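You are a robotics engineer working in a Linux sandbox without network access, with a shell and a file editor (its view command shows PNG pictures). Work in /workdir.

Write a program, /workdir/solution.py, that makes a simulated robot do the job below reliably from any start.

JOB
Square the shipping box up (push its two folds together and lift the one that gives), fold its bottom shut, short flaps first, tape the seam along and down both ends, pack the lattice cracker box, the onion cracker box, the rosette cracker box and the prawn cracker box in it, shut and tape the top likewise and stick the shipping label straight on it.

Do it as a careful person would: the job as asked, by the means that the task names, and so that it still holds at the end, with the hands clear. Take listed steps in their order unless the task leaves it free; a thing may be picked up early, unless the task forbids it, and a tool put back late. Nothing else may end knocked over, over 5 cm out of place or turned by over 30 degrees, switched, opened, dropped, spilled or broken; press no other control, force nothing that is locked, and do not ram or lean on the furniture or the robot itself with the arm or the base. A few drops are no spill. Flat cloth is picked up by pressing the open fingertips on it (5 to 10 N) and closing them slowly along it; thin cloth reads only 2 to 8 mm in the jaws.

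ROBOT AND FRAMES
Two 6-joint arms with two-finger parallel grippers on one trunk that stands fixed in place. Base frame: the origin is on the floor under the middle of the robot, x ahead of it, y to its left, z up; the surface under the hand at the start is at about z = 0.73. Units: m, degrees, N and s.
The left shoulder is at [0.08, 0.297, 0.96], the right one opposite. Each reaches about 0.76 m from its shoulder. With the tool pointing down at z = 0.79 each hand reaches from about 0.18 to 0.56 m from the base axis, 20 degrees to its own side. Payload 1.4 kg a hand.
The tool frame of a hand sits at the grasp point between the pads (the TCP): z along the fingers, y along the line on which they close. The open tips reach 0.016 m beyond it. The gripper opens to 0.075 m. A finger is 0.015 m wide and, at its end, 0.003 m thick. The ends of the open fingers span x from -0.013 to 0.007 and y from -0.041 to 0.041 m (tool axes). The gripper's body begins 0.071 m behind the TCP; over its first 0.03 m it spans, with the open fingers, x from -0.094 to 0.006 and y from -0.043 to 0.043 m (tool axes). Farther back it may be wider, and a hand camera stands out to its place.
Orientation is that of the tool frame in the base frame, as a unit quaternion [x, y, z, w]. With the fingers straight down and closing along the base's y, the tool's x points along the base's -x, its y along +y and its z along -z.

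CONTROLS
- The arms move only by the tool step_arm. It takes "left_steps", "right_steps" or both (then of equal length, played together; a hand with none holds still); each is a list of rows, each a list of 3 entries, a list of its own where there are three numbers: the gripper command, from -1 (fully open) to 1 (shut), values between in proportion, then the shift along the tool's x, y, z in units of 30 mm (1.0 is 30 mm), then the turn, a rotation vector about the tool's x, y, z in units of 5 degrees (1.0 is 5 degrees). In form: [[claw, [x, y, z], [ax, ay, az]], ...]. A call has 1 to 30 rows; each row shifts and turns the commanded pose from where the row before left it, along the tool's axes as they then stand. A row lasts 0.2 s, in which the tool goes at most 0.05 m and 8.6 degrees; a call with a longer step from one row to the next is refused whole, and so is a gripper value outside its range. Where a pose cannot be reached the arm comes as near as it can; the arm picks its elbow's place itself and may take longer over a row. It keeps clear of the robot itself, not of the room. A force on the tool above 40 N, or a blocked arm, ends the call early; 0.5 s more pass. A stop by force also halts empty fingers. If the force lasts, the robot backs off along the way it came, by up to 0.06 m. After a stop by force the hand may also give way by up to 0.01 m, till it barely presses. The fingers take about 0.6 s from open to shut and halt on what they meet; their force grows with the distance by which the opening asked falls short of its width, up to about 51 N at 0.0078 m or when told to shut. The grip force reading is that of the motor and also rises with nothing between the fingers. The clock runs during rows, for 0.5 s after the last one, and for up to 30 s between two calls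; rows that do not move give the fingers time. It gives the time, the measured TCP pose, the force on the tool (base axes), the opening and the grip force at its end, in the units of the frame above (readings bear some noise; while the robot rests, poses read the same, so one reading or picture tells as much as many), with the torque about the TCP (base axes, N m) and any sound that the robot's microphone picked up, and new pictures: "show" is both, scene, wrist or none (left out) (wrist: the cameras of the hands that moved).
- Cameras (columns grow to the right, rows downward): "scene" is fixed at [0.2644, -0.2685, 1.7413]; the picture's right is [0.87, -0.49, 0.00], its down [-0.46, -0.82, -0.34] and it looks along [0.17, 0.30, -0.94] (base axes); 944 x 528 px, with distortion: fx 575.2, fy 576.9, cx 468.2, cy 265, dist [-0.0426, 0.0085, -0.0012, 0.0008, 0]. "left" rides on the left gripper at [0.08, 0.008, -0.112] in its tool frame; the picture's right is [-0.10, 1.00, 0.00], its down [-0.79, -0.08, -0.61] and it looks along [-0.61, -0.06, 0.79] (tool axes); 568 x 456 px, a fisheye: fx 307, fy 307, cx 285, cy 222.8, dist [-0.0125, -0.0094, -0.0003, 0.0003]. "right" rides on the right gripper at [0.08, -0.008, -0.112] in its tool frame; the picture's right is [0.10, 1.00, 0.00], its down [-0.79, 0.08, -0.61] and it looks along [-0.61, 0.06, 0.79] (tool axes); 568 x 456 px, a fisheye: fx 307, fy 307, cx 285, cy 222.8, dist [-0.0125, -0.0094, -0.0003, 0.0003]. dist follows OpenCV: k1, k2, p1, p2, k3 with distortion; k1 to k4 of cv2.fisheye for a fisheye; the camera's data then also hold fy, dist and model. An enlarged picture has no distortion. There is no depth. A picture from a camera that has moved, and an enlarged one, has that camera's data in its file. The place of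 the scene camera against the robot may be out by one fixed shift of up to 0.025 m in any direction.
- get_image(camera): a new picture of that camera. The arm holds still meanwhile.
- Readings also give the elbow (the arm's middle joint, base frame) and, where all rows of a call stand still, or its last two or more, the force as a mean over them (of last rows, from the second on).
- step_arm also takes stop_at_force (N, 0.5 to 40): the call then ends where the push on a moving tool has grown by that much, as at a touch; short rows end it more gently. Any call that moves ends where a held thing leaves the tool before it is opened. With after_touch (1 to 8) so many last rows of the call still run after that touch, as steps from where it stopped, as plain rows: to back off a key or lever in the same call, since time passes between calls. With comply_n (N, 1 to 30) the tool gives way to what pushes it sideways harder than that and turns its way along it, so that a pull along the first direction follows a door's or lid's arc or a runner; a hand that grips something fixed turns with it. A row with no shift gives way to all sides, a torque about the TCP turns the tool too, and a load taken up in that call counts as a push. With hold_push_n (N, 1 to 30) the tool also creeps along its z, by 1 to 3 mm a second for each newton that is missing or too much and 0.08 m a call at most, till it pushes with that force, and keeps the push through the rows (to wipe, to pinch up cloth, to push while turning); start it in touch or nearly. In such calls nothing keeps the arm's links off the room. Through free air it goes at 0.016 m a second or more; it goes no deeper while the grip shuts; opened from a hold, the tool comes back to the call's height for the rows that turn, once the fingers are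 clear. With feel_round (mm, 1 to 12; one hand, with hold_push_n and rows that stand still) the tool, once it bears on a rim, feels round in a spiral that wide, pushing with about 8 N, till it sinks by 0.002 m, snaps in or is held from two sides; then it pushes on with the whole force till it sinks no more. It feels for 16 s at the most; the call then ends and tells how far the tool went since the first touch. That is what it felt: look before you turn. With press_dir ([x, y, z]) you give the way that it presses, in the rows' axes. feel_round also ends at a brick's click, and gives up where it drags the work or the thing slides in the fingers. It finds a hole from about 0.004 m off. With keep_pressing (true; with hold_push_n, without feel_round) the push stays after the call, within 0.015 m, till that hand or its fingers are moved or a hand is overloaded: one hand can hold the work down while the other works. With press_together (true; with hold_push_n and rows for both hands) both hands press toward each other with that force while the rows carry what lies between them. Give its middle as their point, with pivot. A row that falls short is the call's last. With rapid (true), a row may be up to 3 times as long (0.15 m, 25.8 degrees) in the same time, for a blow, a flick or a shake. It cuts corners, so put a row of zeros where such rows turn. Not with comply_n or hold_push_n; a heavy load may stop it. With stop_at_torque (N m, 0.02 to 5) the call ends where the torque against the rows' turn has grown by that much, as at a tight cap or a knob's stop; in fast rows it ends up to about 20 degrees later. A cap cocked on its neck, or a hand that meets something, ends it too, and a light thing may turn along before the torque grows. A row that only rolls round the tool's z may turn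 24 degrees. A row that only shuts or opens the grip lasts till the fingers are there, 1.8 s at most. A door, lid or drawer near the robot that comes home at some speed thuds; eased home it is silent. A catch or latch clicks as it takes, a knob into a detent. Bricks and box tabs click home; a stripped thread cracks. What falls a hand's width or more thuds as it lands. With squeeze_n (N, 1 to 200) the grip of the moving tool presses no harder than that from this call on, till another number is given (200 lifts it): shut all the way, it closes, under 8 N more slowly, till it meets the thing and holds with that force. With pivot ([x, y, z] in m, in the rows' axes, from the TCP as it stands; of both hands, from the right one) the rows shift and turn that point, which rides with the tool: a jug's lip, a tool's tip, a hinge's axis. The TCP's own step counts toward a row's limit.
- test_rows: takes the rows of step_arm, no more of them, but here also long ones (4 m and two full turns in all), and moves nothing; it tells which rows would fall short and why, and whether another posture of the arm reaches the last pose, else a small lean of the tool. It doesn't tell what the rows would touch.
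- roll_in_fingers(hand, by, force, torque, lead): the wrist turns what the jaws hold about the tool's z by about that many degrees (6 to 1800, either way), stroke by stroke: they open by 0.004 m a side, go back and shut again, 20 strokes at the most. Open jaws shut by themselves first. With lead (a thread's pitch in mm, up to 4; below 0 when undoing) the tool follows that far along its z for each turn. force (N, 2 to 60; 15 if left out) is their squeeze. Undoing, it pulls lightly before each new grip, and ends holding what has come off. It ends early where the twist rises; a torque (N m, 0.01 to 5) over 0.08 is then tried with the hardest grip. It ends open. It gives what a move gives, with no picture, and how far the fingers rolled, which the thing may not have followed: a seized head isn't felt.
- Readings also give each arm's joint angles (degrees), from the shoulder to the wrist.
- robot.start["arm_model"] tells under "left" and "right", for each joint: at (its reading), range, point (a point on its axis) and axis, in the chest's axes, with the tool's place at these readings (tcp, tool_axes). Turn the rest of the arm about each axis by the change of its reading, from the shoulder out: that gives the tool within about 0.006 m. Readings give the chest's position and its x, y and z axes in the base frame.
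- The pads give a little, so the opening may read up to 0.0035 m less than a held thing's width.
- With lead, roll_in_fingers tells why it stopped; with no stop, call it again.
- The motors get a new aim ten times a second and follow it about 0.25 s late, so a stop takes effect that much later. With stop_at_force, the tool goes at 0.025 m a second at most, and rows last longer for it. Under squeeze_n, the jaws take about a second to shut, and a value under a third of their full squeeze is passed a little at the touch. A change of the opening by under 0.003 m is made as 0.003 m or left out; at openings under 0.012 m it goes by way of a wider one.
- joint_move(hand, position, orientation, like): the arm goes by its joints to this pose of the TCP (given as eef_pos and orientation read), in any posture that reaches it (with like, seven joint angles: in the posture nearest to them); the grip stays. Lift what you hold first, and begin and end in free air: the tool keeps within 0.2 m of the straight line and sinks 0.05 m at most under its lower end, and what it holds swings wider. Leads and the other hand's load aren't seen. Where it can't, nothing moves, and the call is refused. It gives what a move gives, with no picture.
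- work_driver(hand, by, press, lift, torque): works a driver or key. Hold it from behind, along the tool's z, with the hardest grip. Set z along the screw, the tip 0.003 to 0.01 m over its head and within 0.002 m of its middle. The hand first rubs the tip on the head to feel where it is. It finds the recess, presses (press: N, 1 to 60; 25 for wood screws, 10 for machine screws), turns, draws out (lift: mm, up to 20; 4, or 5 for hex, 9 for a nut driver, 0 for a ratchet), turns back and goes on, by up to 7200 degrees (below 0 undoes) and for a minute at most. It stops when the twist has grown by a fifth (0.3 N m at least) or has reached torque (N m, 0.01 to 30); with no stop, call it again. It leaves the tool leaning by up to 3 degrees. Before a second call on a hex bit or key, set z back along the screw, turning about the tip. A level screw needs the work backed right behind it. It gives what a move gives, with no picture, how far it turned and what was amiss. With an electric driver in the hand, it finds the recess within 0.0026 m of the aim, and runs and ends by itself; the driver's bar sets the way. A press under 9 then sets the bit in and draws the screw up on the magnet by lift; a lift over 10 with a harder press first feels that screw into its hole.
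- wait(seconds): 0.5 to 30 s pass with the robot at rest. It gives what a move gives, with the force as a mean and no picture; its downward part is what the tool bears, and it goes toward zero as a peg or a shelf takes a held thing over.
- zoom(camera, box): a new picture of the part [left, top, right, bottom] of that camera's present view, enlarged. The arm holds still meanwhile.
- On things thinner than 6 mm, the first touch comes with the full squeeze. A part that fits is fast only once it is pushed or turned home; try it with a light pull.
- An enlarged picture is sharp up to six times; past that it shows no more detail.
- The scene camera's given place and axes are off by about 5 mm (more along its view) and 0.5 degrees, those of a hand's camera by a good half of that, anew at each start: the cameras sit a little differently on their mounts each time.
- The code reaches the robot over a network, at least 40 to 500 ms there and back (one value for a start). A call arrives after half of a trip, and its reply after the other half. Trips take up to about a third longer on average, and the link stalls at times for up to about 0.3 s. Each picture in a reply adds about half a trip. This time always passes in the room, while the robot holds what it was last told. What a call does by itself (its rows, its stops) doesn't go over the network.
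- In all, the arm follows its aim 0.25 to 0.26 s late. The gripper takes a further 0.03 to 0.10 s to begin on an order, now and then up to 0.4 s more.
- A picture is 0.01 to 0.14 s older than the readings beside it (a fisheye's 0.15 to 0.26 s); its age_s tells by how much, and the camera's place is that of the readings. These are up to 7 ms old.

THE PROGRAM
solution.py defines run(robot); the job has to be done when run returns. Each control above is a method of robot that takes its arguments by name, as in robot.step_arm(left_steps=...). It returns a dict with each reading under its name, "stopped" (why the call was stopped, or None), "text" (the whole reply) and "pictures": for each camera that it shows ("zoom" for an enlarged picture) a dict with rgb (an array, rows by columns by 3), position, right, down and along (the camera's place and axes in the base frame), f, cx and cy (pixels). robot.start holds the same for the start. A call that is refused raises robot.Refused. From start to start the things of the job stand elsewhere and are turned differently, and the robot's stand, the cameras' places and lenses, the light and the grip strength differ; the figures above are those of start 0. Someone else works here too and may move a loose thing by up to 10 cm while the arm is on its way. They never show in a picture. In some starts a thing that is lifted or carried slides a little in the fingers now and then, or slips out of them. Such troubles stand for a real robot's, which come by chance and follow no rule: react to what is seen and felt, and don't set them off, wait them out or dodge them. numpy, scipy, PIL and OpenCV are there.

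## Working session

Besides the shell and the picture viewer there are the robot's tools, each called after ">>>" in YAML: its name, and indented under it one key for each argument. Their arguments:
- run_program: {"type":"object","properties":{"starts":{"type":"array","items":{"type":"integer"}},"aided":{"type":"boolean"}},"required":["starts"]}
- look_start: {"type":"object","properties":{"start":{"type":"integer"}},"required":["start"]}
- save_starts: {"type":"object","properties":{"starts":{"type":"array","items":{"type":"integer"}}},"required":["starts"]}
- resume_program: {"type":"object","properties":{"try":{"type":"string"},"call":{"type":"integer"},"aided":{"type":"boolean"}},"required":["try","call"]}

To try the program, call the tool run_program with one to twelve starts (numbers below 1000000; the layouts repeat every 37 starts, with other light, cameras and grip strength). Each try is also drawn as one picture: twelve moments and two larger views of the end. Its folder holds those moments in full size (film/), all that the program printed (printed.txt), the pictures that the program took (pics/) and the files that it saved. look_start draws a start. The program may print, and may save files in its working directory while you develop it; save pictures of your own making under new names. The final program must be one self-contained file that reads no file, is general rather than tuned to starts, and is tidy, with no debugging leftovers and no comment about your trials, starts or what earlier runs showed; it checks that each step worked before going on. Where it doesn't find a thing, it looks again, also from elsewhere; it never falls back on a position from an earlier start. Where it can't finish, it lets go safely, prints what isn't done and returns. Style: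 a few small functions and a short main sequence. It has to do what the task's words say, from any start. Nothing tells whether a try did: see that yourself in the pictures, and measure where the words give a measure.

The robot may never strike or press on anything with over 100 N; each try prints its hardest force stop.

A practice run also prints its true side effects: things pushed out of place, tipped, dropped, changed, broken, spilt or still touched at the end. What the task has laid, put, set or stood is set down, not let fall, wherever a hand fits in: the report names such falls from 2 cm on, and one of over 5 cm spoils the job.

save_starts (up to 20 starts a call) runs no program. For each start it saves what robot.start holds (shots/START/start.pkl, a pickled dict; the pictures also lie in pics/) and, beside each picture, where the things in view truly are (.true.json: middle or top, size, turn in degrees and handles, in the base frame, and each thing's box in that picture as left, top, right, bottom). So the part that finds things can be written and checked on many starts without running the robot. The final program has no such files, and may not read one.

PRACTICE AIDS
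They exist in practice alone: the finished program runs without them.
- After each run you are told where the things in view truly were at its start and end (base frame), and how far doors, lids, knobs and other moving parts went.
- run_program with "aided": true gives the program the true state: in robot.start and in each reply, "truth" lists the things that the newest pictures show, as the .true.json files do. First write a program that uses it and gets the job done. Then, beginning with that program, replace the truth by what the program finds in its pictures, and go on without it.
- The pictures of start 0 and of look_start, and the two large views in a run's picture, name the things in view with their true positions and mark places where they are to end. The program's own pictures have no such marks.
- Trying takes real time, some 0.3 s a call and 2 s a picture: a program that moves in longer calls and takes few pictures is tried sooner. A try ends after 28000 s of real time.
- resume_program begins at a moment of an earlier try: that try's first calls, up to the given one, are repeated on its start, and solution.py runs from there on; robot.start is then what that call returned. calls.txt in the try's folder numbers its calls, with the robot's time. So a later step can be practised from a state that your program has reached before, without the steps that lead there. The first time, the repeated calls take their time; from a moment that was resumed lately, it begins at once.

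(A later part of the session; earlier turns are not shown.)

```bash
cd /workdir; cat src/g_fold.py src/h_tape.py src/i_flip.py src/j_pack.py src/k_label.py src/x_main.py
```

```text
# ---------------------------------------------------------------- folding

def short_flap_spot(box, first, but=()):
    """Where the short flaps are best folded, beginning with the arm first."""
    second = box.rig.other(first)
    goals = [(second, flap_grip(second.side, -1)), (first, end_grip(first.side))] + [(box.rig.left, end_grip(1, angle)) for angle in (0, 58)]
    for arm in box.rig.arms:
        goals += [(arm, on_short_flap(arm.side, 0)), (arm, (on_short_flap(arm.side, 60), 4 * arm.side * X - 6 * Z))]
    goals += [(arm, (on_short_flap(arm.side, 165), -4 * arm.side * X)) for arm in box.rig.arms if arm.side > 0 or arm is first]
    z = STANDING if first.side < 0 else UPRIGHT
    return best_frame(box.scene, z, (0.45, -0.08, -85), range(-21, 22, 7), goals, but=but)


def bend_short_flap(box, arm, aside):
    """Bends a short flap far down into the box, so that it springs back to level; returns whether it did.

    The push is made aside, by the wall that is held, since it would otherwise shear the box and jam the flap.
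    """
    rig, (other, wall, _), side = box.rig, box.grip, arm.side
    B, e, this = box.wall(wall), side * X, np.arange(4) == (LEFT if side > 0 else RIGHT)
    held = inverse(B) @ other.pose

    def on(angle):
        return on_short_flap(side, angle, aside)

    def push(angle, tries):
        force = np.interp(angle, (0, 20, 60, 80), (1, 4, 4, 2)) * spin(1, side * angle) @ e
        rig.settle({arm: (on(angle), force), other: (held, -force * X)}, B, tries, slack=0.025)

    def look(angle, *or_else):
        box.shear, box.T, box.upper = 89, B, np.where(this, angle, box.upper)
        box.look(0.012, 5, np.where(this, 15, 4), or_else)

    box.scene.transit(arm, B @ shifted(on(0), -(0.035 + 0.12 * toward(box.shear)[0]) * e), 0.062)
    rig.go({arm: shifted(on(0), -0.02 * e)}, B, speed=0.012)
    for angle in (0, 12, 22, 32):
        push(angle, 2)
    look(28, dict(shear=107, T=B @ skew(107, -wall), upper=np.where(this, 13, box.upper)))
    if box.shear > 99 and box.empty:
        rig.go({arm: shifted(on(0), -0.07 * e), other: held}, B, speed=0.015)
        box.shear, box.T = 72, B @ skew(72, -wall)
        return False
    for angle, tries in ((45, 3), (60, 1), (80, 1)):
        push(angle, tries)
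    rig.go({arm: [on(110), (on(140), -2 * e), (on(166), -4 * e)], other: [held, (held, 2 * e), (held, 4 * e)]}, B, speed=0.012)
    for _ in range(5):
        deep = shifted(on(166), (inverse(B) @ other.pose - held)[:3, 3] * [1, 1, 0])
        if (inverse(B) @ arm.pose - deep)[:3, 3] @ e < 0.002:
            break
        rig.go({arm: (deep, -4 * e), other: (held, 4 * e)}, B, 1, 0.03)
    rig.go({arm: [on(140), on(110), on(80), on(50), shifted(on(30), -0.03 * e + 0.025 * Z)], other: held}, B, speed=0.02)
    look(88, *[dict(upper=np.where(this, angle, box.upper)) for angle in (15, 50)])
    return box.upper[this] > 78


def fold_short_flap(box, arm, asides):
    check(any(bend_short_flap(box, arm, aside) for aside in asides), "a short flap would not stay down")


def trap_short_flap(box):
    """Holds the right flap down on the load while the far flap swings over it."""
    rig, (left, right), B = box.rig, box.rig.arms, box.T
    held = inverse(B) @ left.pose @ inverse(end_grip(1))
    box.scene.transit(right, B @ shifted(holding_short_flap(0), 0.04 * X), 0)
    for angle in (0, 15, 30, 45, 60, 80, 97):
        rig.settle({right: holding_short_flap(angle), left: held @ end_grip(1)}, B)
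    for angle in (20, 40, 60):
        rig.settle({right: holding_short_flap(97), left: held @ end_grip(1, angle)}, B)
    rig.go({right: [holding_short_flap(80), holding_short_flap(50), shifted(holding_short_flap(30), (0.05, 0, 0.01))]}, B, speed=0.015)
    box.upper[[RIGHT, FAR]] = 86, 58


def fold_short_flaps(box):
    """Each short flap is pushed against a hold on the long flap that keeps the box square."""
    empty = box.empty
    first, second = box.rig.arms[::-1] if empty else box.rig.arms
    box.take(second, -1, lambda angle: flap_grip(second.side, -1, angle))
    box.carry(short_flap_spot(box, first)[0] @ skew(box.shear, 1))
    box.look()
    if empty:
        square(box)
    fold_short_flap(box, first, (-0.029, -0.034, -0.038) if empty else (-0.022,) * 3)
    box.take(first, 1, lambda angle: end_grip(first.side, angle))
    box.leave(second)
    if empty:
        fold_short_flap(box, second, (0, 0, 0))
        box.take(second, 1, lambda angle: end_grip(1, angle))
        box.leave(first)
        held = box.rig.left.pose @ inverse(end_grip(1, box.upper[FAR]))
        for angle in (20, 40, 60):
            box.rig.settle({second: end_grip(1, angle)}, held)
        box.upper[FAR] = 58
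    else:
        trap_short_flap(box)
    box.look()
    check(box.upper[[LEFT, RIGHT]].min() > 75 and box.upper[FAR] > 40, "the short flaps are not under the far flap")
    box.hold(box.rig.left, 1)


def taping_spot(box, but=()):
    left, right = box.rig.arms
    gunner = with_gun(copy.copy(right), TAPING_GRIP)
    goals = [(left, end_grip(1, 58)), (left, end_grip(1, 28)), (right, on_near_flap(0)), (right, (on_near_flap(90), -11 * Z)),
             (left, on_far_flap(15, 0.06)), (left, (on_far_flap(88, 0.044), -10 * Z)), (left, (on_lid(0), -14 * Z))]
    goals += [(gunner, (rolling(x, height, tilt) @ TAPING_GRIP, np.array(force))) for x, height, tilt, force in (
        (0.145, -0.05, -15, (0, 0, 0)), (0.14, 0.03, -15, (0, 0, 0)), (0, 0.012, 0, (0, 0, -7)), (-0.09, 0.012, 50, (0, 0, -5)),
        (-0.15, -0.055, 50, (0, 0, 0)), (-0.125, -0.055, 32, (4, 0, 0)))]
    goals += [] if box.empty else [(left, LAYING[0]), (left, LAYING[-1]), (right, on_label(0))]
    return best_frame(box.scene, box.T[2, 3], (0.47, -0.12, -40), range(-24, 19, 6), goals, but=but + ("gun",))


def fold_long_flaps(box):
    """Turns the box by its far flap, folds the near flap and ends with the left hand pressing on both."""
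    scene, rig, (left, right) = box.scene, box.rig, box.rig.arms
    scene.watch(right)
    box.carry(taping_spot(box)[0], 0.003)
    box.look()
    B = box.T
    held = inverse(B) @ left.pose @ inverse(end_grip(1, 58))
    scene.transit(right, B @ shifted(on_near_flap(0), -0.035 * Y), 0.06)
    for near, far in ((0, 58), (15, 58), (30, 58), (42, 45), (56, 28), (72, 28), (88, 28)):
        force = min(7, near / 2) * spin(0, -near) @ Y
        rig.settle({right: (on_near_flap(near), force), left: (held @ end_grip(1, far), -0.8 * force[1] * Y)}, B, 4, 0.004, slack=0.03)
    rig.settle({right: (on_near_flap(90), -11 * Z)}, B, learn=0.7, touching=[right])
    box.leave(left)
    box.upper[[NEAR, FAR]] = 88, 27
    box.look(bend=(2, 2, 8, 8))
    check(box.upper[NEAR] > 70, "the near flap did not go down")
    B = box.T
    scene.transit(left, B @ raised(on_far_flap(15, 0.06), 0.045), 0.06)
    for angle, width in ((15, 0.06), (32, 0.06), (48, 0.05), (64, 0.044), (80, 0.044)):
        left.jaws = width
        rig.settle({left: on_far_flap(angle, width)}, B, slack=0.027)
    rig.settle({left: (on_far_flap(88, 0.044), -10 * Z)}, B, learn=0.5, touching=[left])
    T = inverse(B) @ right.pose
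    rig.go({right: [T, raised(T, 0.03), shifted(T, (0, -0.06, 0.07))]}, B, speed=0.02)
    box.upper[:] = 90
    box.look(bend=(1, 1, 8, 8))
    check(box.upper.min() > 80, "the long flaps are not held down")


# ---------------------------------------------------------------- the tape gun

GUN_OUTLINE = np.vstack([grid((-0.06, 0, 0.06), [0], [0]), HUB + 0.055 * toward(np.arange(0, 360, 45)), ROLLER + [0.015, 0, 0]])
GUN_HEAD = (pose((0.155, 0.012, 0)), np.array([0.09, 0.066, 0.03]))
HANDLE_GRIPS = pose((0.025, 0, -0.004), down(*np.array([(0, 40), (0, 25), (0, 10), (180, 0), (180, 15), (180, 30)]).T))


def with_gun(arm, grip):
    T = inverse(grip)
    arm.carry([[*place(T, HUB), 0.055], [*place(T, ROLLER), 0.022], [*place(T, -0.05 * X), 0.02]], 5, place(T, 0.11 * X), place(T, ROLLER))
    return arm


def handling(scene, frames, grips):
    """How easily the gun is taken up or put down in each frame, by each grip."""
    right, blocks = copy.copy(scene.rig.right), scene.blocks("gun")
    right.carry(None)
    own = right.clearance(grips, [GUN_HEAD], floor=-1) > 0.002
    return np.min([right.ease(frames[..., None, :, :], T, blocks) for T in (grips, raised(backed(grips, 0.05), 0.03))], 0) - 99 * ~own


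def take_gun(scene, grip):
    rig, right = scene.rig, scene.rig.right
    for _ in range(4):
        scene.transit(right, scene.at["gun"] @ raised(backed(grip, 0.05), 0.03), OPEN)
        if scene.recheck("gun") > 0.02:
            continue
        G = scene.at["gun"]
        rig.settle({right: backed(grip, 0.035)}, G)
        rig.settle({right: grip}, G, tolerance=0.003)
        rig.grip(right, 0, 4, squeeze_n=200)
        if 0.015 < right.width < 0.03:
            with_gun(right, grip)
            del scene.at["gun"]
            return rig.go({right: raised(grip, 0.05)}, G, speed=0.012)
        rig.grip(right, OPEN)
        rig.go({right: backed(right.pose, 0.06)})
    raise Trouble("the right hand got no grip on the tape gun")


def put_gun(scene, G, grip):
    rig, right = scene.rig, scene.rig.right
    scene.transit(right, G @ raised(grip, 0.05), speed=0.025)
    rig.settle({right: raised(grip, 0.025)}, G, tries=1)
    rig.go({right: (raised(grip, -0.004), -2 * Z)}, G, 0.5, touching=[right], speed=0.006)
    right.carry(None)
    rig.go({right: raised(grip, -0.002)}, G, speed=0.006)
    rig.grip(right, OPEN)
    rig.go({right: raised(backed(right.pose, 0.06), 0.03)}, speed=0.02)
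    scene.at["gun"] = G
    scene.recheck("gun")


def move_gun(scene, goal):
    grip = HANDLE_GRIPS[np.minimum(handling(scene, np.array([scene.at["gun"], goal]), HANDLE_GRIPS).min(0), 12).argmax()]
    take_gun(scene, grip)
    put_gun(scene, goal, grip)


def gun_spot(scene):
    """A frame out of the way to which the gun can be moved, and from which it can be taken up for taping."""
    spots = grid(np.arange(0.05, 0.55, 0.025), np.arange(-0.7, -0.4, 0.025), range(-60, 91, 10))
    frames = level(spots, THINGS["gun"][1])
    score = scene.rate(frames, GUN_OUTLINE, [], ("gun",))
    good = score > 0
    grips = np.minimum(handling(scene, frames[good], HANDLE_GRIPS), handling(scene, scene.at["gun"], HANDLE_GRIPS))
    score[good] = np.min([score[good], grips.max(1), handling(scene, frames[good], TAPING_GRIP[None])[:, 0]], 0)
    return frames[(np.minimum(score, 12) + 50 * length(place(frames, GUN_OUTLINE) - [0.45, -0.1, 0.759]).min(1)).argmax()]


def tape(box):
    """Rolls one strip up the right end, along the seam and down the left end; returns whether it was heard to stay whole."""
    scene, rig, (left, right), B = box.scene, box.rig, box.rig.arms, box.T
    held = pose((inverse(B) @ left.pose)[:3, 3], on_far_flap(88, 0.044)[:3, :3])

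    def roll(x, z, tilt, push=(0, 0, 0), y=0., learn=0.4, speed=0.015, **holding):
        goals = {right: (rolling(x, z, tilt, y) @ TAPING_GRIP, np.array(push)), **{left: goal for goal in holding.values()}}
        rig.go(goals, B, learn, touching=[arm for arm in goals if goals[arm][1].any()], speed=speed)
        return place(inverse(B) @ right.pose, right.tip) - LID * Z

    def hover(x, z, tilt, y=0.):
        rig.settle({right: rolling(x, z, tilt, y) @ TAPING_GRIP}, B, 4, 0.004, 0.7, 0.015)

    scene.transit(right, B @ rolling(0.1, 0.05, -15, -0.05) @ TAPING_GRIP, speed=0.025)
    hover(0.085, 0.025, -15, -0.055)
    B = raised(B, roll(0.085, 0.008, -15, -4 * Z, -0.055, speed=0.006)[2] - 0.012)
    roll(0.1, 0.03, -15, y=-0.04)
    roll(0.15, 0.02, -15)
    hover(0.14, -0.043, -15)
    rig.heard = ""
    for z in (-0.043, -0.025, -0.008):
        x = roll(0.122, z, -15, -4.5 * X)[0]
    sounds, rig.heard = [rig.heard], ""
    roll(x + 0.016, -0.01, -15)
    roll(x + 0.016, 0.024, -15)
    hover(x - 0.018, 0.02, -15)
    for x, tilt in ((x - 0.018, -15), (0.07, -10), (0.04, -5), (0.015, 0)):
        roll(x, 0.012, tilt, -7 * Z)
    rig.go({left: [held, raised(held, 0.03), shifted(held, (-0.06, 0.1, 0.06))]}, box.T, speed=0.015)
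    scene.transit(left, box.T @ backed(on_lid(0.04), 0.03), 0)
    for x, tilt in ((-0.015, 15), (-0.045, 32), (-0.075, 48)):
        roll(x, 0.012, tilt, -7 * Z)
    rig.settle({left: on_lid(0.025)}, box.T)
    rig.go({left: (on_lid(0.002), -14 * Z)}, box.T, 0.5, touching=[left], speed=0.008)
    top = roll(-0.09, 0.012, 50, -5 * Z)[2]
    for x in np.arange(-0.1, -0.16, -0.01):
        x, _, z = roll(x, 0.012, 50, -4 * Z, learn=0.2)
        if z < top - 0.008:
            break
    B = raised(B, top - 0.012)
    hover(x - 0.008, -0.014, 50)
    sounds, rig.heard = sounds + [rig.heard], ""
    for z in (-0.014, -0.034, -0.052):
        x = roll(x + 0.004, z, 50, 4.5 * X, lid=(on_lid(0.002), -14 * Z - 3 * X))[0] - 0.004
    sounds.append(rig.heard)
    for tilt in (40, 32, 25):
        if "snap" not in rig.heard:
            roll(x + 0.004, -0.052, tilt, 4 * X)
    roll(x - 0.035, -0.05, 35, lid=(on_lid(0.002), -8 * Z))
    roll(x - 0.04, 0.05, 35)
    T = inverse(box.T) @ left.pose
    rig.go({left: [T, raised(T, 0.03), shifted(T, (-0.04, 0.04, 0.05))]}, box.T, speed=0.015)
    return all("rip" in heard for heard in sounds) and "snap" not in sounds[1]


def tape_seam(box):
    scene = box.scene
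    if handling(scene, scene.at["gun"], TAPING_GRIP[None])[0] < 5:
        move_gun(scene, gun_spot(scene))
    G = scene.at["gun"]
    take_gun(scene, TAPING_GRIP)
    whole = tape(box)
    scene.watch(box.rig.left)
    put_gun(scene, G, TAPING_GRIP)
    box.look(0.03, 1, 3)
    check(whole and box.upper.min() > 80, "the tape does not hold the seam")


# ---------------------------------------------------------------- turning over

TURNED = pose((-0.024, 0, UPRIGHT - STANDING))
ON_END = pose((-0.03, 0, -0.017), spin(1, -90))


def roll_over(box):
    """Lifts the box between two fingertips, rolls it over its right end and sets it down on its bottom."""
    scene, rig = box.scene, box.rig
    goals = [(arm, shifted(clamps(arm.side)[[0, 3, 7]], gap * arm.side * Y)) for arm in rig.arms for gap in (-0.015, 0.03)]
    slide(box, (0.42, -0.12, -15), range(-18, 19, 6), goals, grid((-0.17, 0, 0.15), (-0.08, 0, 0.08), [0]),
          grid((-0.085, 0, 0.085), (-0.06, 0.06), [LID - 0.002]))
    ways = {}
    for arm in rig.arms:
        T = clamps(arm.side)
        score = [arm.ease(box.T, goal, scene.blocks("box"), 0, TABLE) for goal in ((T, -9 * arm.side * Y), shifted(T[[0, -1]], 0.03 * arm.side * Y))]
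        ways[arm] = T[:, np.vstack(score).min(0).argmax()]

    def hands(stage, gap=0., force=0.):
        return {arm: (shifted(way[stage], gap * arm.side * Y), -force * arm.side * Y) for arm, way in ways.items()}

    for _ in range(3):
        for arm, (T, _) in hands(0, 0.035).items():
            scene.transit(arm, box.T @ T, 0)
        if box.look(0.015, 1, 1) < 0.02:
            break
    rig.settle(hands(0, 0.015), box.T)
    rig.go(hands(0, 0, 3), box.T, 0.6, touching=rig.arms, speed=0.008)
    for stage in range(8):
        rig.go(hands(stage, 0, 9), box.T, 0.6, touching=rig.arms, speed=0.012, turn=5)
        if length(rig.left.pose[:3, 3] - rig.right.pose[:3, 3]) < 0.17:
            break
    rig.go(hands(stage), box.T, speed=0.01)
    rig.go(hands(stage, 0.035), box.T, speed=0.015)
    others = [dict(T=box.T, upper=box.upper, lower=box.lower), dict(T=box.T @ ON_END)]
    box.T, box.upper, box.lower = box.T @ TURNED, np.zeros(4), np.full(4, 90.)
    for arm in rig.arms:
        scene.watch(arm)
    box.look(0.03, 1, 2, others)


def turn_over(box):
    for _ in range(4):
        if box.empty:
            roll_over(box)
    check(not box.empty, "the box would not turn over")
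    goal = packing_spot(box)[0]
    way, blocks = np.array([blend(box.T, goal, share) for share in (0, 0.5, 1)]), box.scene.blocks("box")
    arm, wall = max(itertools.product(box.rig.arms, (-1, 1)), key=lambda by: by[0].ease(way, flap_grip(by[0].side, by[1]), blocks).min())
    box.take(arm, wall, lambda angle: flap_grip(arm.side, wall, angle))
    box.carry(goal, 0.006 if box.T[2, 2] > 0.7 else 0.03)
    box.leave(arm)
    box.scene.watch(box.rig.right)
    box.look(0.02, 1)


# ---------------------------------------------------------------- packing

def cracker_grips(pitches, leans):
    """Grips across a cracker box's width from either end, and how far each is from the plain one."""
    end, pitch, roll, yaw = grid((0, 180), pitches, leans, leans).T
    T = pose(R=spin(2, end)) @ pose((0.018, 0, 0.003), spin(2, yaw) @ spin(0, roll) @ down(0, pitch))
    return T, np.abs(pitch - 43) / 8 + np.abs(roll) / 4 + np.abs(yaw) / 3


PACKING_GRIPS = cracker_grips((43, 37, 49), (0, -11, 11))
SLOTS = ((1, -0.027), (-1, -0.027), (1, 0.011), (-1, 0.011))


def packing_spot(box, but=()):
    left, right = box.rig.arms
    goals = [(right, flap_grip(-1, -1)), (right, raised(flap_grip(-1, -1), 0.03)), (left, in_box(0.045, 0, 0.178))]
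    goals += [(left, in_box(0.058, 0.045 * side, z, 9 * side)) for side in (1, -1) for z in (-0.027, 0.08)]
    return best_frame(box.scene, UPRIGHT, (0.44, -0.02, -80), range(-14, 36, 7), goals, but=but)


def picking(scene, name, frames, grips):
    """How easily a cracker box is taken up in each frame, by each grip."""
    left, blocks, frames = scene.rig.left, scene.blocks(name), frames[..., None, :, :]
    return np.minimum(np.minimum(left.ease(frames, grips[0], blocks, OPEN, TABLE - 0.012), 8),
                      left.ease(raised(frames, 0.06), grips[0], blocks, OPEN)) - grips[1]


def pick(scene, name, grips, lift):
    """Takes a cracker box up in the left hand; returns the grip, or nothing if it has to be tried again."""
    rig, left = scene.rig, scene.rig.left
    grip = grips[0][picking(scene, name, scene.at[name], grips).argmax()]
    scene.transit(left, raised(scene.at[name] @ grip, 0.06), OPEN)
    before = scene.at[name]
    if scene.recheck(name) > 0.02 or scene.at[name][:3, 0] @ before[:3, 0] < 0:
        return None
    K = scene.at[name]
    rig.settle({left: raised(grip, 0.045)}, K)
    rig.settle({left: raised(grip, 0.002)}, K, tolerance=0.004)
    rig.grip(left, 0, 4, squeeze_n=25)
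    if abs(left.width - 0.053) > 0.005:
        rig.grip(left, OPEN)
        return rig.go({left: raised(left.pose, 0.06)})
    left.carry([[*place(inverse(grip), x * X), 0.03] for x in (-0.025, 0.025)], 0.5)
    del scene.at[name]
    rig.go({left: raised(grip, lift)}, K, speed=0.02)
    return grip


def stow(box, side, z):
    """Lets the cracker box in the left hand down along a long wall at the right end; returns whether it got there."""
    scene, rig, left = box.scene, box.rig, box.rig.left

    def go(x, y, height, lean=0, tries=1, **options):
        rig.settle({left: in_box(x, side * y, height, side * lean)}, box.T, tries, **options)

    for _ in range(3):
        scene.transit(left, box.T @ in_box(0.045, 0, 0.178), speed=0.025)
        if left.width < 0.04:
            return False
        if box.look(0.015, 1, 3) < 0.02:
            break
    go(0.045, 0, 0.135, tries=2)
    go(0.058, 0, 0.13, tries=2, tolerance=0.003)
    go(0.058, 0.02, z + 0.075, 8, learn=0.3)
    go(0.058, 0.046, z + 0.05, 10, 2, slack=0.025)
    go(0.058, 0.044, z + 0.012, 8, 2, slack=0.025)
    go(0.058, 0.042, z - 0.003, 6, learn=0.3, speed=0.007)
    left.carry(None)
    rig.grip(left, 0.063)
    rig.go({left: [in_box(0.058, 0.04 * side, z + 0.04, 8 * side), in_box(0.055, 0.02 * side, 0.09), in_box(0.05, 0, 0.175)]}, box.T, speed=0.02)
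    return True


def pack(box):
    scene, left, waiting = box.scene, box.rig.left, list(CRACKERS)
    for _ in range(14):
        name = max(waiting, key=lambda name: picking(scene, name, scene.at[name], PACKING_GRIPS).max())
        if pick(scene, name, PACKING_GRIPS, 0.07) is None:
            continue
        if stow(box, *SLOTS[-len(waiting)]):
            waiting.remove(name)
        else:
            left.carry(None)
            scene.seek(name)
        if not waiting:
            scene.watch(left)
            return box.look(0.015, 1, 3)
    raise Trouble("the %s cracker box could not be packed" % waiting[0])


# ---------------------------------------------------------------- the label

LABEL_GRIP = pose((-0.057, 0, 0.004), flat_hand(72))
LABEL_Y = 0.027
LAYING = [pose((x, LABEL_Y, 0.049 + z), flat_hand(pitch)) for x, z, pitch in (
    (-0.03, 0.085, 72), (-0.032, 0.065, 74), (-0.043, 0.045, 78), (-0.052, 0.025, 80), (-0.056, 0.014, 80))]


def on_label(z):
    return tip_at((0.025, LABEL_Y, 0.049 + z), down(90, 40), STRAIGHT_EDGE)


def take_label(scene):
    """Pinches the end of the label that stands out from its feeder and peels it off."""
    rig, left = scene.rig, scene.rig.left
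    for _ in range(4):
        scene.transit(left, scene.at["label"] @ shifted(LABEL_GRIP, (-0.05, 0, 0.01)), 0.03)
        if scene.recheck("label") > 0.02:
            continue
        L = scene.at["label"]
        rig.settle({left: shifted(LABEL_GRIP, -0.04 * X)}, L, 3, 0.002)
        rig.settle({left: LABEL_GRIP}, L, 3, 0.002)
        rig.grip(left, 0, 4, squeeze_n=200)
        rig.go({left: [shifted(LABEL_GRIP, d) for d in ((0, 0, 0.01), (0.005, 0, 0.025), (0.01, 0, 0.05), (0, 0, 0.1))]}, L, 0.3, speed=0.006)
        return left.carry([[0, 0, 0.06, 0.05]])
    raise Trouble("the label does not stay in place")


def stick_label(box):
    scene, rig, (left, right) = box.scene, box.rig, box.rig.arms
    take_label(scene)
    for _ in range(3):
        scene.transit(left, box.T @ raised(LAYING[0], 0.02), speed=0.02)
        if box.look(0.015, 1, 1) < 0.02:
            break
    B = box.T
    left.carry(None)
    for T in LAYING:
        rig.settle({left: T}, B, tolerance=0.003)
    scene.transit(right, B @ on_label(0.05), 0.03)
    rig.settle({right: on_label(0.02)}, B)
    rig.go({right: (on_label(0), -8 * Z)}, B, 0.5, touching=[right], speed=0.008)
    rig.grip(left, 0.012)
    rig.go({left: shifted(LAYING[-1], -0.075 * X)}, B, 0.3, speed=0.006)
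    rig.go({right: [right.pose, raised(right.pose, 0.05)]}, speed=0.015)


# ---------------------------------------------------------------- the job

def tidy_up(box):
    scene = box.scene
    scene.park(box.rig.left)
    if apart(scene.at["gun"], scene.home["gun"]) > 0.025:
        move_gun(scene, scene.home["gun"])
    scene.park(box.rig.right)


STEPS = (unfold, stand_up, fold_short_flaps, fold_long_flaps, tape_seam, turn_over, pack,
         fold_short_flaps, fold_long_flaps, tape_seam, stick_label, tidy_up)


def run(robot):
    scene = Scene(Rig(robot))
    scene.survey()
    box = Box(scene, scene.at.pop("flat") @ LYING, 2)
    for step in STEPS:
        step(box)
```

```bash
cd /workdir; cat src/y_dev.py src/z_main.py; cat dev/b.sh dev/l.sh dev/build.sh; cat /tmp/ed.py; cat /tmp/p1.py
```

```text
import builtins, pickle, time as _time, traceback, io, glob, re
np.set_printoptions(precision=3, suppress=True, linewidth=220)
_log = open("log.txt", "w")
def log(*a, **k):
    builtins.print(*a, **k, file=_log); _log.flush()
TRUTH = {}
class Spy:
    def __init__(s, robot):
        s.r, s.start, s.Refused, s.t = robot, robot.start, robot.Refused, 0; s.note(robot.start); SPY[:] = [s]
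    def note(s, r):
        for t in r.get("truth", []): TRUTH[t["name"]] = dict(t, when=s.r._n)
        s.t = r.get("time", s.t); s.last = r if "left_contact_force" in r else getattr(s, "last", None)
        if r.get("stopped"): log(" STOP", s.r._n - 1, r["stopped"][3:70], end="")
        if r.get("heard"): log(" <%s>" % re.sub("[^a-z]+", " ", str(r["heard"])).strip()[:24], end="")
        for l in r["text"].split("\n"):
            if "out of reach" in l: log(" SHORT", s.r._n - 1, l[:1], l[l.find("("):][:90].replace("the ", ""), end="")
        return r
    def __getattr__(s, name):
        return lambda **k: s.note(getattr(s.r, name)(**k))
SPY = []
def now(): return "#%d" % (SPY[0].r._n - 1)
def fresh(name):
    t = TRUTH.get(name); return t if t and t["when"] >= SPY[0].r._n - 3 else None
def true_spot(name):
    if name == "flat":
        i = TRUTH.get("shipping box inside"); return i and np.r_[(np.array(i["top"]) + 0.08 * toward(i["yaw"]) + 0.045 * toward(i["yaw"] + 90))[:2], i["yaw"]]
    t = TRUTH.get(dict(label="shipping label", gun="red tape gun").get(name, name + " cracker box"))
    if not t: return None
    if name == "gun": return np.r_[(np.array(t["centre"]) + spin(2, t["yaw"]) @ [-0.0934, -0.017, 0])[:2], t["yaw"]]
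    return np.r_[t["centre"][:2], t["yaw"] + 90 * (name == "label")]
def off(name, T):
    t = true_spot(name)
    if t is None: return sp(T) if name != "leaflet" else ""
    d = spot_of(T) - t; return "%.0f,%.0f/%.0f" % (d[0] * 1000, d[1] * 1000, wrapped(d[2]))
def ints(v): return ",".join("-" if x is None else "%.0f" % x for x in v)
def sp(T): s = spot_of(T); return "(%.3f,%.3f,%.0f)" % tuple(s)
def true_box(empty=True):
    """true frame in the bottom-up convention (or top-up), shear, upper angles"""
    w = [t["now"] if n != "back" else 180 - t["now"] for n in ("left", "right", "back") for t in [fresh("shipping box %s wall" % n)] if t]
    sh = w[0] if w else 90; F = carton(sh); P, Q, ang = [], [], [None] * 4
    for k, n in enumerate(("left", "right", "front", "back")):
        t = fresh("shipping box %s wall" % n) or (n == "front" and fresh("shipping box"))
        if t: P.append(F[3 * k, 0]); Q.append(t["centre"])
        for j, end in ((1, "bottom"), (2, "top")):
            t = fresh("shipping box %s %s flap" % (n, end))
            if t:
                P.append(F[3 * k + j, 0] - F[3 * k + j, 2]); Q.append(t["pivot"])
                if (j == 1) == empty: ang[k if empty or k > 1 else 1 - k] = t["now"]
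    if len(P) < 3 or np.linalg.svd(P - np.mean(P, 0))[1][1] < 0.01: return None, sh, ang
    P, Q = np.array(P), np.array(Q); R = Rotation.align_vectors(Q - Q.mean(0), P - P.mean(0))[0].as_matrix()
    T = pose(Q.mean(0) - R @ P.mean(0), R)
    return (T, sh, ang) if empty else (T @ pose(R=spin(1, 180)), 180 - sh, ang)
def box_truth(box, ref=None):
    T, sh, ang = true_box(box.empty); out = "T%.0f[%s]" % (sh, ints(ang))
    if T is None: return out
    if ref is None: d = difference(box.T, T); return out + " e%s/%.0f" % (ints(d[3:] * 1000), d[2])
    D = inverse(ref) @ T; return out + " @%s/%s" % (ints(D[:3, 3] * 1000), ints(difference(D, pose())[:3])) + (" P%s th%.0f" % (" ".join(ints(place(inverse(T) @ a.pose, a.tip) * 1000) for a in box.rig.arms), np.degrees(np.arccos(T[2, 2]))) if "PTS" in TRACE else "")
TRACE = set(); _go = Rig.go
def go(s, goals, within=pose(), *a, **k):
    st = [f for f in traceback.extract_stack() if f.name not in ("go", "settle", "<listcomp>")][-1:]; st = [f for f in st if f.name in TRACE]
    if not st: return _go(s, goals, within, *a, **k)
    e = _go(s, goals, within, *a, **dict(k, show="scene")); out = ""
    for arm, way in goals.items():
        T = goal_in(within, way[-1] if isinstance(way, list) else way)[0]; R = within[:3, :3]
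        out += " %s%s f%s" % (arm.name[0], ints((place(arm.pose, arm.tip) - place(T, arm.tip)) @ R * 1000), ints(np.array(SPY[0].last[arm.name + "_contact_force"]) @ R))
    log("\n ", now(), "L%d" % st[-1].lineno, out, box_truth(BOX[0], within), end=""); return e
Rig.go = go; BOX = []
class _P(pickle.Pickler):
    def persistent_id(s, o):
        if isinstance(o, Spy): return "robot"
        if isinstance(o, type) and globals().get(o.__name__) is o: return o.__name__
def _make(cls): return cls.__new__(cls)
def save(scene, tag):
    objs = dict(scene=scene, rig=scene.rig, left=scene.rig.left, right=scene.rig.right, box=scene.box)
    def enc(v):
        for k, o in objs.items():
            if o is not None and v is o: return "@" + k
        return type(v)(map(enc, v)) if isinstance(v, (tuple, list)) else v
    n = SPY[0].r._n - 1
    pickle.dump(dict({k: {a: enc(v) for a, v in vars(o).items() if a != "robot"} for k, o in objs.items() if o}, t=SPY[0].t), open(f"state_{tag}.pkl", "wb"))
    log(f"\n== {tag} {STEPS[tag % 12].__name__} #{n} t={SPY[0].t:.0f}", end="")
def restore(robot, data):
    objs = {k: _make(c) for k, c in dict(scene=Scene, rig=Rig, left=Arm, right=Arm, box=Box).items() if k in data}
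    def dec(v):
        return objs[v[1:]] if isinstance(v, str) and v[:1] == "@" else type(v)(map(dec, v)) if isinstance(v, (tuple, list)) else v
    for k, o in objs.items(): vars(o).update({a: dec(v) for a, v in data[k].items()})
    for h in ("left", "right"):
        if "mount" in data[h]: objs[h].camera, objs[h].seat = data[h]["mount"], np.zeros(6)
    objs["rig"].robot = Spy(robot); return objs["scene"]
_find = Scene.find
def find(s, name, views, spots=None):
    before = dict(s.at); ok = _find(s, name, views, spots); log("", name[:3], ok and off(name, s.at[name]), end=";"); FINDS.append(0)
    pickle.dump(dict(name=name, at=before, after=s.at.get(name), ok=ok, spots=None if spots is None else np.float16(spots), true=true_spot(name), views=dumped(views)), open("find_%s_%d.pkl" % (now()[1:], len(FINDS)), "wb"))
    return ok
FINDS = []
def dumped(views): return [(v.T, v.spread, np.packbits(v.free > 0.5), v.tag) for v in views]
Scene.find = find
_Fit = Fit.__init__
def _init(s, *a, **k): _Fit(s, *a, **k); LAST[:] = [s]
LAST = []; Fit.__init__ = _init
_look = Box.look; _fit = Box.fit; SH = []
def fit(s, views, *a): r = _fit(s, views, *a); SH.append((r, views, LAST[0])); return r
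def tcp_shifts(rig, fit):
    out = ""
    for v, n in zip(fit.views, fit.nudges):
        for a in rig.arms:
            if v.tag[1] == a.name: p = place(inverse(a.mount), 0 * X); out += " %s%s" % (a.name[0], ints((place(nudged(v.T, n), p) - place(v.T, p)) * 1000))
    return out
Box.fit = fit
def look(s, *a, **k):
    guess = copy.copy(s); name = traceback.extract_stack()[-2].name; ok = False; SH.clear()
    try: d = _look(s, *a, **k); ok = True; return d
    finally:
        log("\n", now(), name[:9], sp(s.T), "mv%.0f" % (length(s.T[:3, 3] - guess.T[:3, 3]) * 1000), "%.0f[%s]" % (s.shear, ints(s.upper)), "/".join("%.0f" % (100 * r[0]) for r in SH), box_truth(s) + tcp_shifts(s.rig, max(SH, key=lambda r: r[0])[2]), "" if ok else "FAILED", end="")
        pickle.dump(dict(T=guess.T, shear=guess.shear, upper=guess.upper, lower=guess.lower, a=a, k=k, truth={n: t for n in TRUTH for t in [fresh(n)] if t},
                         views=dumped(SH[0][1])), open("look_%s.pkl" % now()[1:], "wb"))
Box.look = look
_view = Scene.view
def view(s, arm=None, *a, **k):
    v = _view(s, arm, *a, **k); name = arm.name if arm else "scene"; v.tag = (int(v.picture["rgb"][::7, ::7].sum()), name, s.tone.get(name, 0.)); return v
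_send = Rig.send
def send(s, ways, options):
    stopped = _send(s, ways, options); row = int(re.search(r"row (\d+)", stopped).group(1)) - 1 if stopped and "row" in stopped else -1
    for arm, way in ways.items():
        d = difference(way[min(row, len(way) - 1)], arm.reading)
        if length(d[3:]) > 0.06 or stopped: log(" [%s gap%.0f/%.0f q%s f%.0f]" % (arm.name[0], length(d[3:]) * 1000, length(d[:3]), ints(arm.ik(way[min(row, len(way) - 1)]) - arm.ik(arm.reading)), length(np.array(SPY[0].last[arm.name + "_contact_force"]))), end="")
    if stopped and "TEXT" in TRACE: log(stopped)
    return stopped
Rig.send = send
Scene.view = view
_best = best_frame
def best_frame(*a, **k):
    T, score = _best(*a, **k); log(" spot", sp(T), "%.0f" % score, end=""); return T, score

def run(robot):
    try:
        if RESUME:
            states = [pickle.load(open(f, "rb")) for r in RESUME[0].split(",") for f in glob.glob("/workdir/runs/%s_start*/state_%d.pkl" % (r, RESUME[1]))]
            scene = restore(robot, min(states, key=lambda d: sum(length(d[h]["reading"][:3, 3] - robot.start[h + "_eef_pos"]) for h in ("left", "right")) + abs(d["t"] - robot.start["time"]) * 1e-4)); first = RESUME[1]
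        else:
            scene = Scene(Rig(Spy(robot))); scene.survey(); log("\n", *[n[:3] + " " + off(n, T) + ";" for n, T in scene.at.items()], end="")
            Box(scene, scene.at.pop("flat") @ LYING, 2); first = 0
        BOX[:] = [scene.box]
        for i in range(first, LAST_STEP + 1):
            save(scene, i); STEPS[i](scene.box)
        save(scene, LAST_STEP + 1)
    except Exception as e:
        log("\n", now(), "EXC", repr(e), *["%s:%d" % (f.name, f.lineno) for f in traceback.extract_tb(e.__traceback__)[1:]]); scene.view()
    log()
#!/bin/bash
# b.sh LAST_STEP [RUN FIRST_STEP]: dev build
cd /workdir/src; { cat [a-x]_*.py y_dev.py; echo "LAST_STEP = $1"; if [ -n "$2" ]; then echo "RESUME = ('$2', $3)"; else echo "RESUME = None"; fi; echo "TRACE.update('$TRACE'.split())"; [ -n "$EXTRA" ] && cat $EXTRA; cat z_main.py; } > ../solution.py; python3 -c "import ast;ast.parse(open('../solution.py').read())"
if [ -n "$2" ]; then python3 - "$2" "$3" <<'P'
import sys,glob,pickle
for r in sys.argv[1].split(','):
  for f in sorted(glob.glob(f'/workdir/runs/{r}_start*/state_{sys.argv[2]}.pkl')):
    t=pickle.load(open(f,'rb'))['t']; d=f.rsplit('/',1)[0]
    L=[(abs(float(l.split()[1])-t),int(l.split()[0])) for l in open(d+'/calls.txt') if l.split()[0].isdigit()]
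    print(d.split('/')[-1],'call',min(L)[1],end='; ')
print()
P
fi
#!/bin/bash
# l.sh RUN [tail lines] [starts]
cd /workdir/runs; r=$1; n=${2:-12}; shift; shift
for d in ${r}_start*; do s=${d#*start}; if [ $# -gt 0 ] && [[ ! " $* " =~ " $s " ]]; then continue; fi; echo "--- $s"; tail -n $n $d/log.txt | cut -c1-${W:-230}; done
#!/bin/bash
# build.sh [dev files]: src/[a-x]_*.py + the given files -> solution.py
cd /workdir/src; cat [a-x]_*.py "$@" > ../solution.py; python3 -c "import ast;ast.parse(open('../solution.py').read())"
def sub(p,*pairs):
    p=p if p[0]=='/' else '/workdir/src/'+p; s=open(p).read()
    for a,b in pairs:
        assert a in s,(p,a); s=s.replace(a,b)
    open(p,'w').write(s)
def between(p,a,b,new):
    p=p if p[0]=='/' else '/workdir/src/'+p; s=open(p).read(); i=s.index(a); j=s.index(b,i) if b else len(s); open(p,'w').write(s[:i]+new+s[j:])
exec(open('/tmp/h2.py').read())
LAY=pickle.load(open('/tmp/layouts.pkl','rb')); LAY[31]['table']=np.array([0.357,-0.38,-45]); LAY[31]['leaflet']=np.array([0.44,-0.53,-45]); LAY[36]['leaflet']=np.array([0.55,-0.42,-41])
for n,(x,y,a) in {6:(0.037,-0.524,-14),21:(0.076,-0.527,-23),28:(0.155,-0.478,-41),31:(0.108,-0.497,-45)}.items(): LAY[n]['gun']=np.r_[(np.array([x,y,0])+spin(2,a)@[-0.0934,-0.017,0])[:2],a]
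def mk(n):
    s=Scene(Rig(Fake(n))); s.at={k:level(v,THINGS[k][1]) for k,v in LAY[n].items()}; return s
```

```bash
cd /tmp; cat h2.py; echo ------; cat dry.py; echo ------; cat k2.py; echo -----; cat k3.py; echo -----; cat k4.py
```

```text
import os,sys,glob,json,pickle,time; os.chdir('/tmp')
from PIL import Image
exec(''.join(open(f).read() for f in sorted(glob.glob('/workdir/src/[a-x]_*.py'))))
np.set_printoptions(precision=3,suppress=True,linewidth=200)
def tile(ims,cols,w,out='/workdir/pics/a.png'):
    ims=[cv2.resize(i,(w,int(i.shape[0]*w/i.shape[1])),interpolation=cv2.INTER_AREA) for i in ims]; h=max(i.shape[0] for i in ims); o=np.zeros((h*-(-len(ims)//cols),w*cols,3),np.uint8)
    for k,i in enumerate(ims): o[k//cols*h:k//cols*h+len(i),k%cols*w:k%cols*w+w]=i
    Image.fromarray(o).save(out)
def loadpic(f):
    p=json.load(open(f[:-4]+'.json')); p['rgb']=np.array(Image.open(f).convert('RGB')); p['dist']=np.array(p.get('dist',[0]*5)); return p
def draw(view,fits=(),r=1):
    im=np.ascontiguousarray(view.picture['rgb']).copy(); im[view.free<0.5]=im[view.free<0.5]//2+np.array([0,0,60],np.uint8)
    for f in fits:
        for e in f.edges():
            if e.view is view:
                for (u,v),o in zip(e.uv,e.outline): cv2.circle(im,(int(round(u)),int(round(v))),r,(255,0,0) if o else (0,255,255),-1)
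    return im
class Fake:
    class Refused(Exception): pass
    def __init__(s,n): s.start=pickle.load(open(f'/workdir/shots/{n}/start.pkl','rb'))
    def get_image(s,camera): return s.start
    def step_arm(s,**k):
        for h in('left','right'):
            if h+'_steps' in k:
                T=pose(s.start[h+'_eef_pos'],Rotation.from_quat(s.start[h+'_orientation']).as_matrix())
                for g,d,w in k[h+'_steps']: T=T@pose(np.array(d)*0.03,Rotation.from_rotvec(np.array(w)*5,degrees=True).as_matrix())
                s.start[h+'_eef_pos']=T[:3,3]; s.start[h+'_orientation']=Rotation.from_matrix(T[:3,:3]).as_quat(); s.start[h+'_grip_width']=(1-g)*0.0375
        return s.start
HS={}
def hashed(d):
    if d not in HS: HS[d]={int(np.array(Image.open(g).convert('RGB'))[::7,::7].sum()):g for g in glob.glob(d+'/pics/*.png')}
    return HS[d]
def undump(d,views):
    out=[]
    for T,spread,free,(n,name,tone) in views:
        f=hashed(d)[n]
        v=View(loadpic(f),T,(1,1),tone); v.spread=spread; v.free=np.unpackbits(free)[:v.free.size].reshape(v.free.shape).astype(np.float32); v.file=f; out.append(v)
    return out
------
# dry run: ideal arms, perfect vision; reports low joint margins / clearances per call site
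exec(open('/tmp/p1.py').read())
import traceback
OUT=[]; SEEN={}
def site():
    st=[f for f in traceback.extract_stack() if f.filename=='<string>' and f.name not in('go','settle','transit','play','send','park','grip','roll','hover','<module>','job','dgo','dtransit','site','note','dbest','main','close_and_tape','push','dcheck')]
    return '>'.join(f.name for f in st[-2:])+':%d'%st[-1].lineno if st else ''
def note(kind,v):
    k=(site(),kind); SEEN[k]=min(SEEN.get(k,99),v)
_go=Rig.go; _push=Arm.pushing
def dplay(s,ways,**o):
    for arm,way in ways.items():
        arm.aim=arm.sent=way[-1]; arm.q=arm.ik(way[-1]); st=site()
        arm.width=arm.jaws if arm.jaws>0 else 0.053 if 'pick' in st or (arm.side>0 and len(arm.held)==2) else 0.022 if 'take_gun' in st or len(arm.held)==3 else 0.002
        if 'tape' in st: s.heard+=' rip'
def dgo(s,goals,within=pose(),learn=0.,slack=0.04,touching=(),**o):
    ways={}
    for arm,way in goals.items():
        way=[goal_in(within,g) for g in(way if isinstance(way,list) else[way])]; ways[arm]=[T for T,f in way]
        m=[float(arm.margin(T,f)) for T,f in way]; T,f=way[int(np.argmin(m))]; q=arm.pushing(T,f)
        note(arm.name[0]+'J%d'%(np.minimum(q-LIMITS[0],LIMITS[1]-q).argmin()+1),min(m))
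    dplay(s,ways)
    for arm in ways:
        note(arm.name[0]+'x',5+500*float(arm.clearance(np.array(ways[arm]),SC[0].blocks('box','flat','gun' if 'gun' in site() else '','label' if 'label' in site() else '',*(CRACKERS if 'pick' in site() else ())),floor=0.6).min()))
    c,r=s.left.spheres(); note('arms',5+500*float((length(c[:,None]-s.right.spheres()[0])-s.right.spheres()[1]-r[:,None]).min()))
    return 0.
Rig.play=dplay; Rig.go=dgo
_tr=Rig.transit
def dtransit(s,arm,goal,blocks,width=None,speed=0.04):
    arm.jaws=arm.jaws if width is None else width
    way=arm.route(goal,blocks,s.other(arm).spheres()) if ROUTE else [goal]
    note(arm.name[0]+'T',5+500*float(arm.clearance(np.array(way),blocks,arm.jaws).min())); s.go({arm:way})
Rig.transit=dtransit
Box.look=lambda s,*a,**k:0.; Scene.recheck=lambda s,n:0.; Scene.survey=lambda s:[s.park(a) for a in s.rig.arms]
_best=best_frame
def dbest(*a,**k):
    T,sc=_best(*a,**k); OUT.append('%s(%.2f,%.2f,%.0f)=%.0f'%(site().split('>')[-1][:4],*spot_of(T),sc)); return T,sc
best_frame=dbest
def dcheck(c,m):
    if not c and not any(w in m for w in('slipped from','stay square','fell flat')): raise Trouble(m)
check=dcheck
_pr=prise
def prise(box):
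    F=box.T@inverse(LYING); box.T,box.shear=F@PRISED,25
ROUTE='-r' in sys.argv; SC=[]
for n in [int(a) for a in sys.argv[1:] if a[0]!='-']:
    s=mk(n); SC[:]=[s]; OUT.clear(); SEEN.clear(); t=time.time(); end='ok'
    try:
        s.survey(); s.home=dict(s.at); step=None; box=Box(s,s.at.pop('flat')@LYING,2)
        for step in STEPS: step(box)
    except Trouble as e: end=f'TROUBLE {step.__name__}: {e}'
    print(n,end,'%.0fs'%(time.time()-t),' '.join(OUT)); print('   ','; '.join(f'{k[0]} {k[1]} {v:.0f}' for k,v in SEEN.items() if v<2))
------
exec(open('/tmp/p1.py').read())
end,x,pitch,roll=grid((0,180),(-0.025,0,0.018),(-20,0,20,40,55,68),(-24,-12,0,12,24)).T
G=pose(R=spin(2,end))@pose(np.c_[x,0*x,0*x+0.003],spin(0,roll)@down(0,pitch)); W=(G,np.abs(roll)/6)
for n in range(37):
    s=mk(n); out=''
    for c in CRACKERS:
        a=picking(s,c,s.at[c],PACKING_GRIPS).max(); b=picking(s,c,s.at[c],W).max()
        if a<3:
            keep=dict(s.at); [s.at.pop(k) for k in CRACKERS+('flat',) if k!=c]; a2=picking(s,c,s.at[c],PACKING_GRIPS).max(); b2=picking(s,c,s.at[c],W).max(); s.at=keep
            d=s.at[c][:3,3]-s.rig.left.axis; out+=' %s r%.2f y%.0f: %.0f/%.0f alone %.0f/%.0f;'%(c[:3],length(d[:2]),abs(wrapped(heading_of(s.at[c])-np.degrees(np.arctan2(d[1],d[0])),180)),a,b,a2,b2)
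    g=handling(s,s.at['gun'],HANDLE_GRIPS).max(); d=s.at['gun'][:3,3]-s.rig.right.axis
    if g<5: out+=' GUN r%.2f y%.0f %.0f'%(length(d[:2]),wrapped(heading_of(s.at['gun'])-np.degrees(np.arctan2(d[1],d[0]))),g)
    l=s.rig.left.ease(s.at['label'],np.array([LABEL_GRIP,shifted(LABEL_GRIP,(-0.05,0,0.01)),shifted(LABEL_GRIP,(0,0,0.1))]),s.blocks('label',*CRACKERS,'flat'),0.03).min()
    if l<5: out+=' LABEL %.0f'%l
    print(n,'R' if heading_of(s.at['table'])<-20 else '',out)
-----
exec(open('/tmp/p1.py').read())
def plan(s,title='',extra=()):
    im=np.full((400,400,3),255,np.uint8); px=lambda P:np.int32(np.c_[200-P[:,1]*270,330-P[:,0]*270])
    sq=np.array([(-1,-1,0),(1,-1,0),(1,1,0),(-1,1,0)])
    col=dict(lattice=(255,140,0),onion=(0,160,0),rosette=(255,80,160),prawn=(0,60,255),gun=(255,0,0),label=(0,0,0),flat=(150,100,50))
    for k,T in s.at.items():
        cv2.polylines(im,[px(place(T@pose(THINGS[k][2]),sq*THINGS[k][3]))],True,col.get(k,(150,150,150)),1,cv2.LINE_AA)
        if k in('gun','label'): cv2.circle(im,tuple(px(place(T,-0.055*X)[None])[0].tolist()),3,col[k],-1)
    for a in s.rig.arms:
        c=tuple(px(a.axis[None])[0].tolist()); cv2.circle(im,c,4,(0,0,0),-1); cv2.circle(im,c,int(0.55*270),(200,200,255),1)
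    cv2.polylines(im,[px(sq*TRUNK[1])],True,(0,0,0),1)
    for P in extra: cv2.polylines(im,[px(P)],True,(0,200,200),1,cv2.LINE_AA)
    cv2.putText(im,title,(5,390),0,0.6,(0,0,0),1,cv2.LINE_AA); return im
if __name__=='__main__': tile([plan(mk(int(n)),n) for n in sys.argv[1:]],4,400)
-----
exec(open('/tmp/p1.py').read())
for n in (8,6,9,18,21,22,23,28,31,34,36):
    s=mk(n); tr=[t for f in glob.glob(f'/workdir/shots/{n}/**/*.true.json',recursive=True) for t in (lambda j:j if isinstance(j,list) else j.get('things',j.get('objects',[])))(json.load(open(f))) if 'gun' in t['name']]
    t=tr and np.r_[(np.array(tr[0]['centre'])+spin(2,tr[0]['yaw'])@[-0.0934,-0.017,0])[:2],tr[0]['yaw']]
    P=grid((0,180),(0.025,0.04,0.052),range(-30,61,10),(-24,-12,0,12,24)); G=pose(np.c_[P[:,1],0*P[:,1],0*P[:,1]-0.004],spin(0,P[:,3])@down(P[:,0],P[:,2]))
    sc=handling(s,s.at['gun'],G); i=sc.argmax(); z=np.where(P[:,3]==0,sc,-99); j=z.argmax(); r=s.rig.right
    print(n,spot_of(s.at['gun']),t,'best %.0f'%sc[i],P[i],'noroll %.0f'%z[j],P[j],'m%.0f'%r.margin(s.at['gun']@G[j]))
```

```bash
cd /workdir; ls runs | sed 's/_start.*//' | sort -u | tail -5; df -h /workdir | tail -1
```

```text
098
099
100
101
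102
/dev/vda        252G  3.9G   78G   5% /
```

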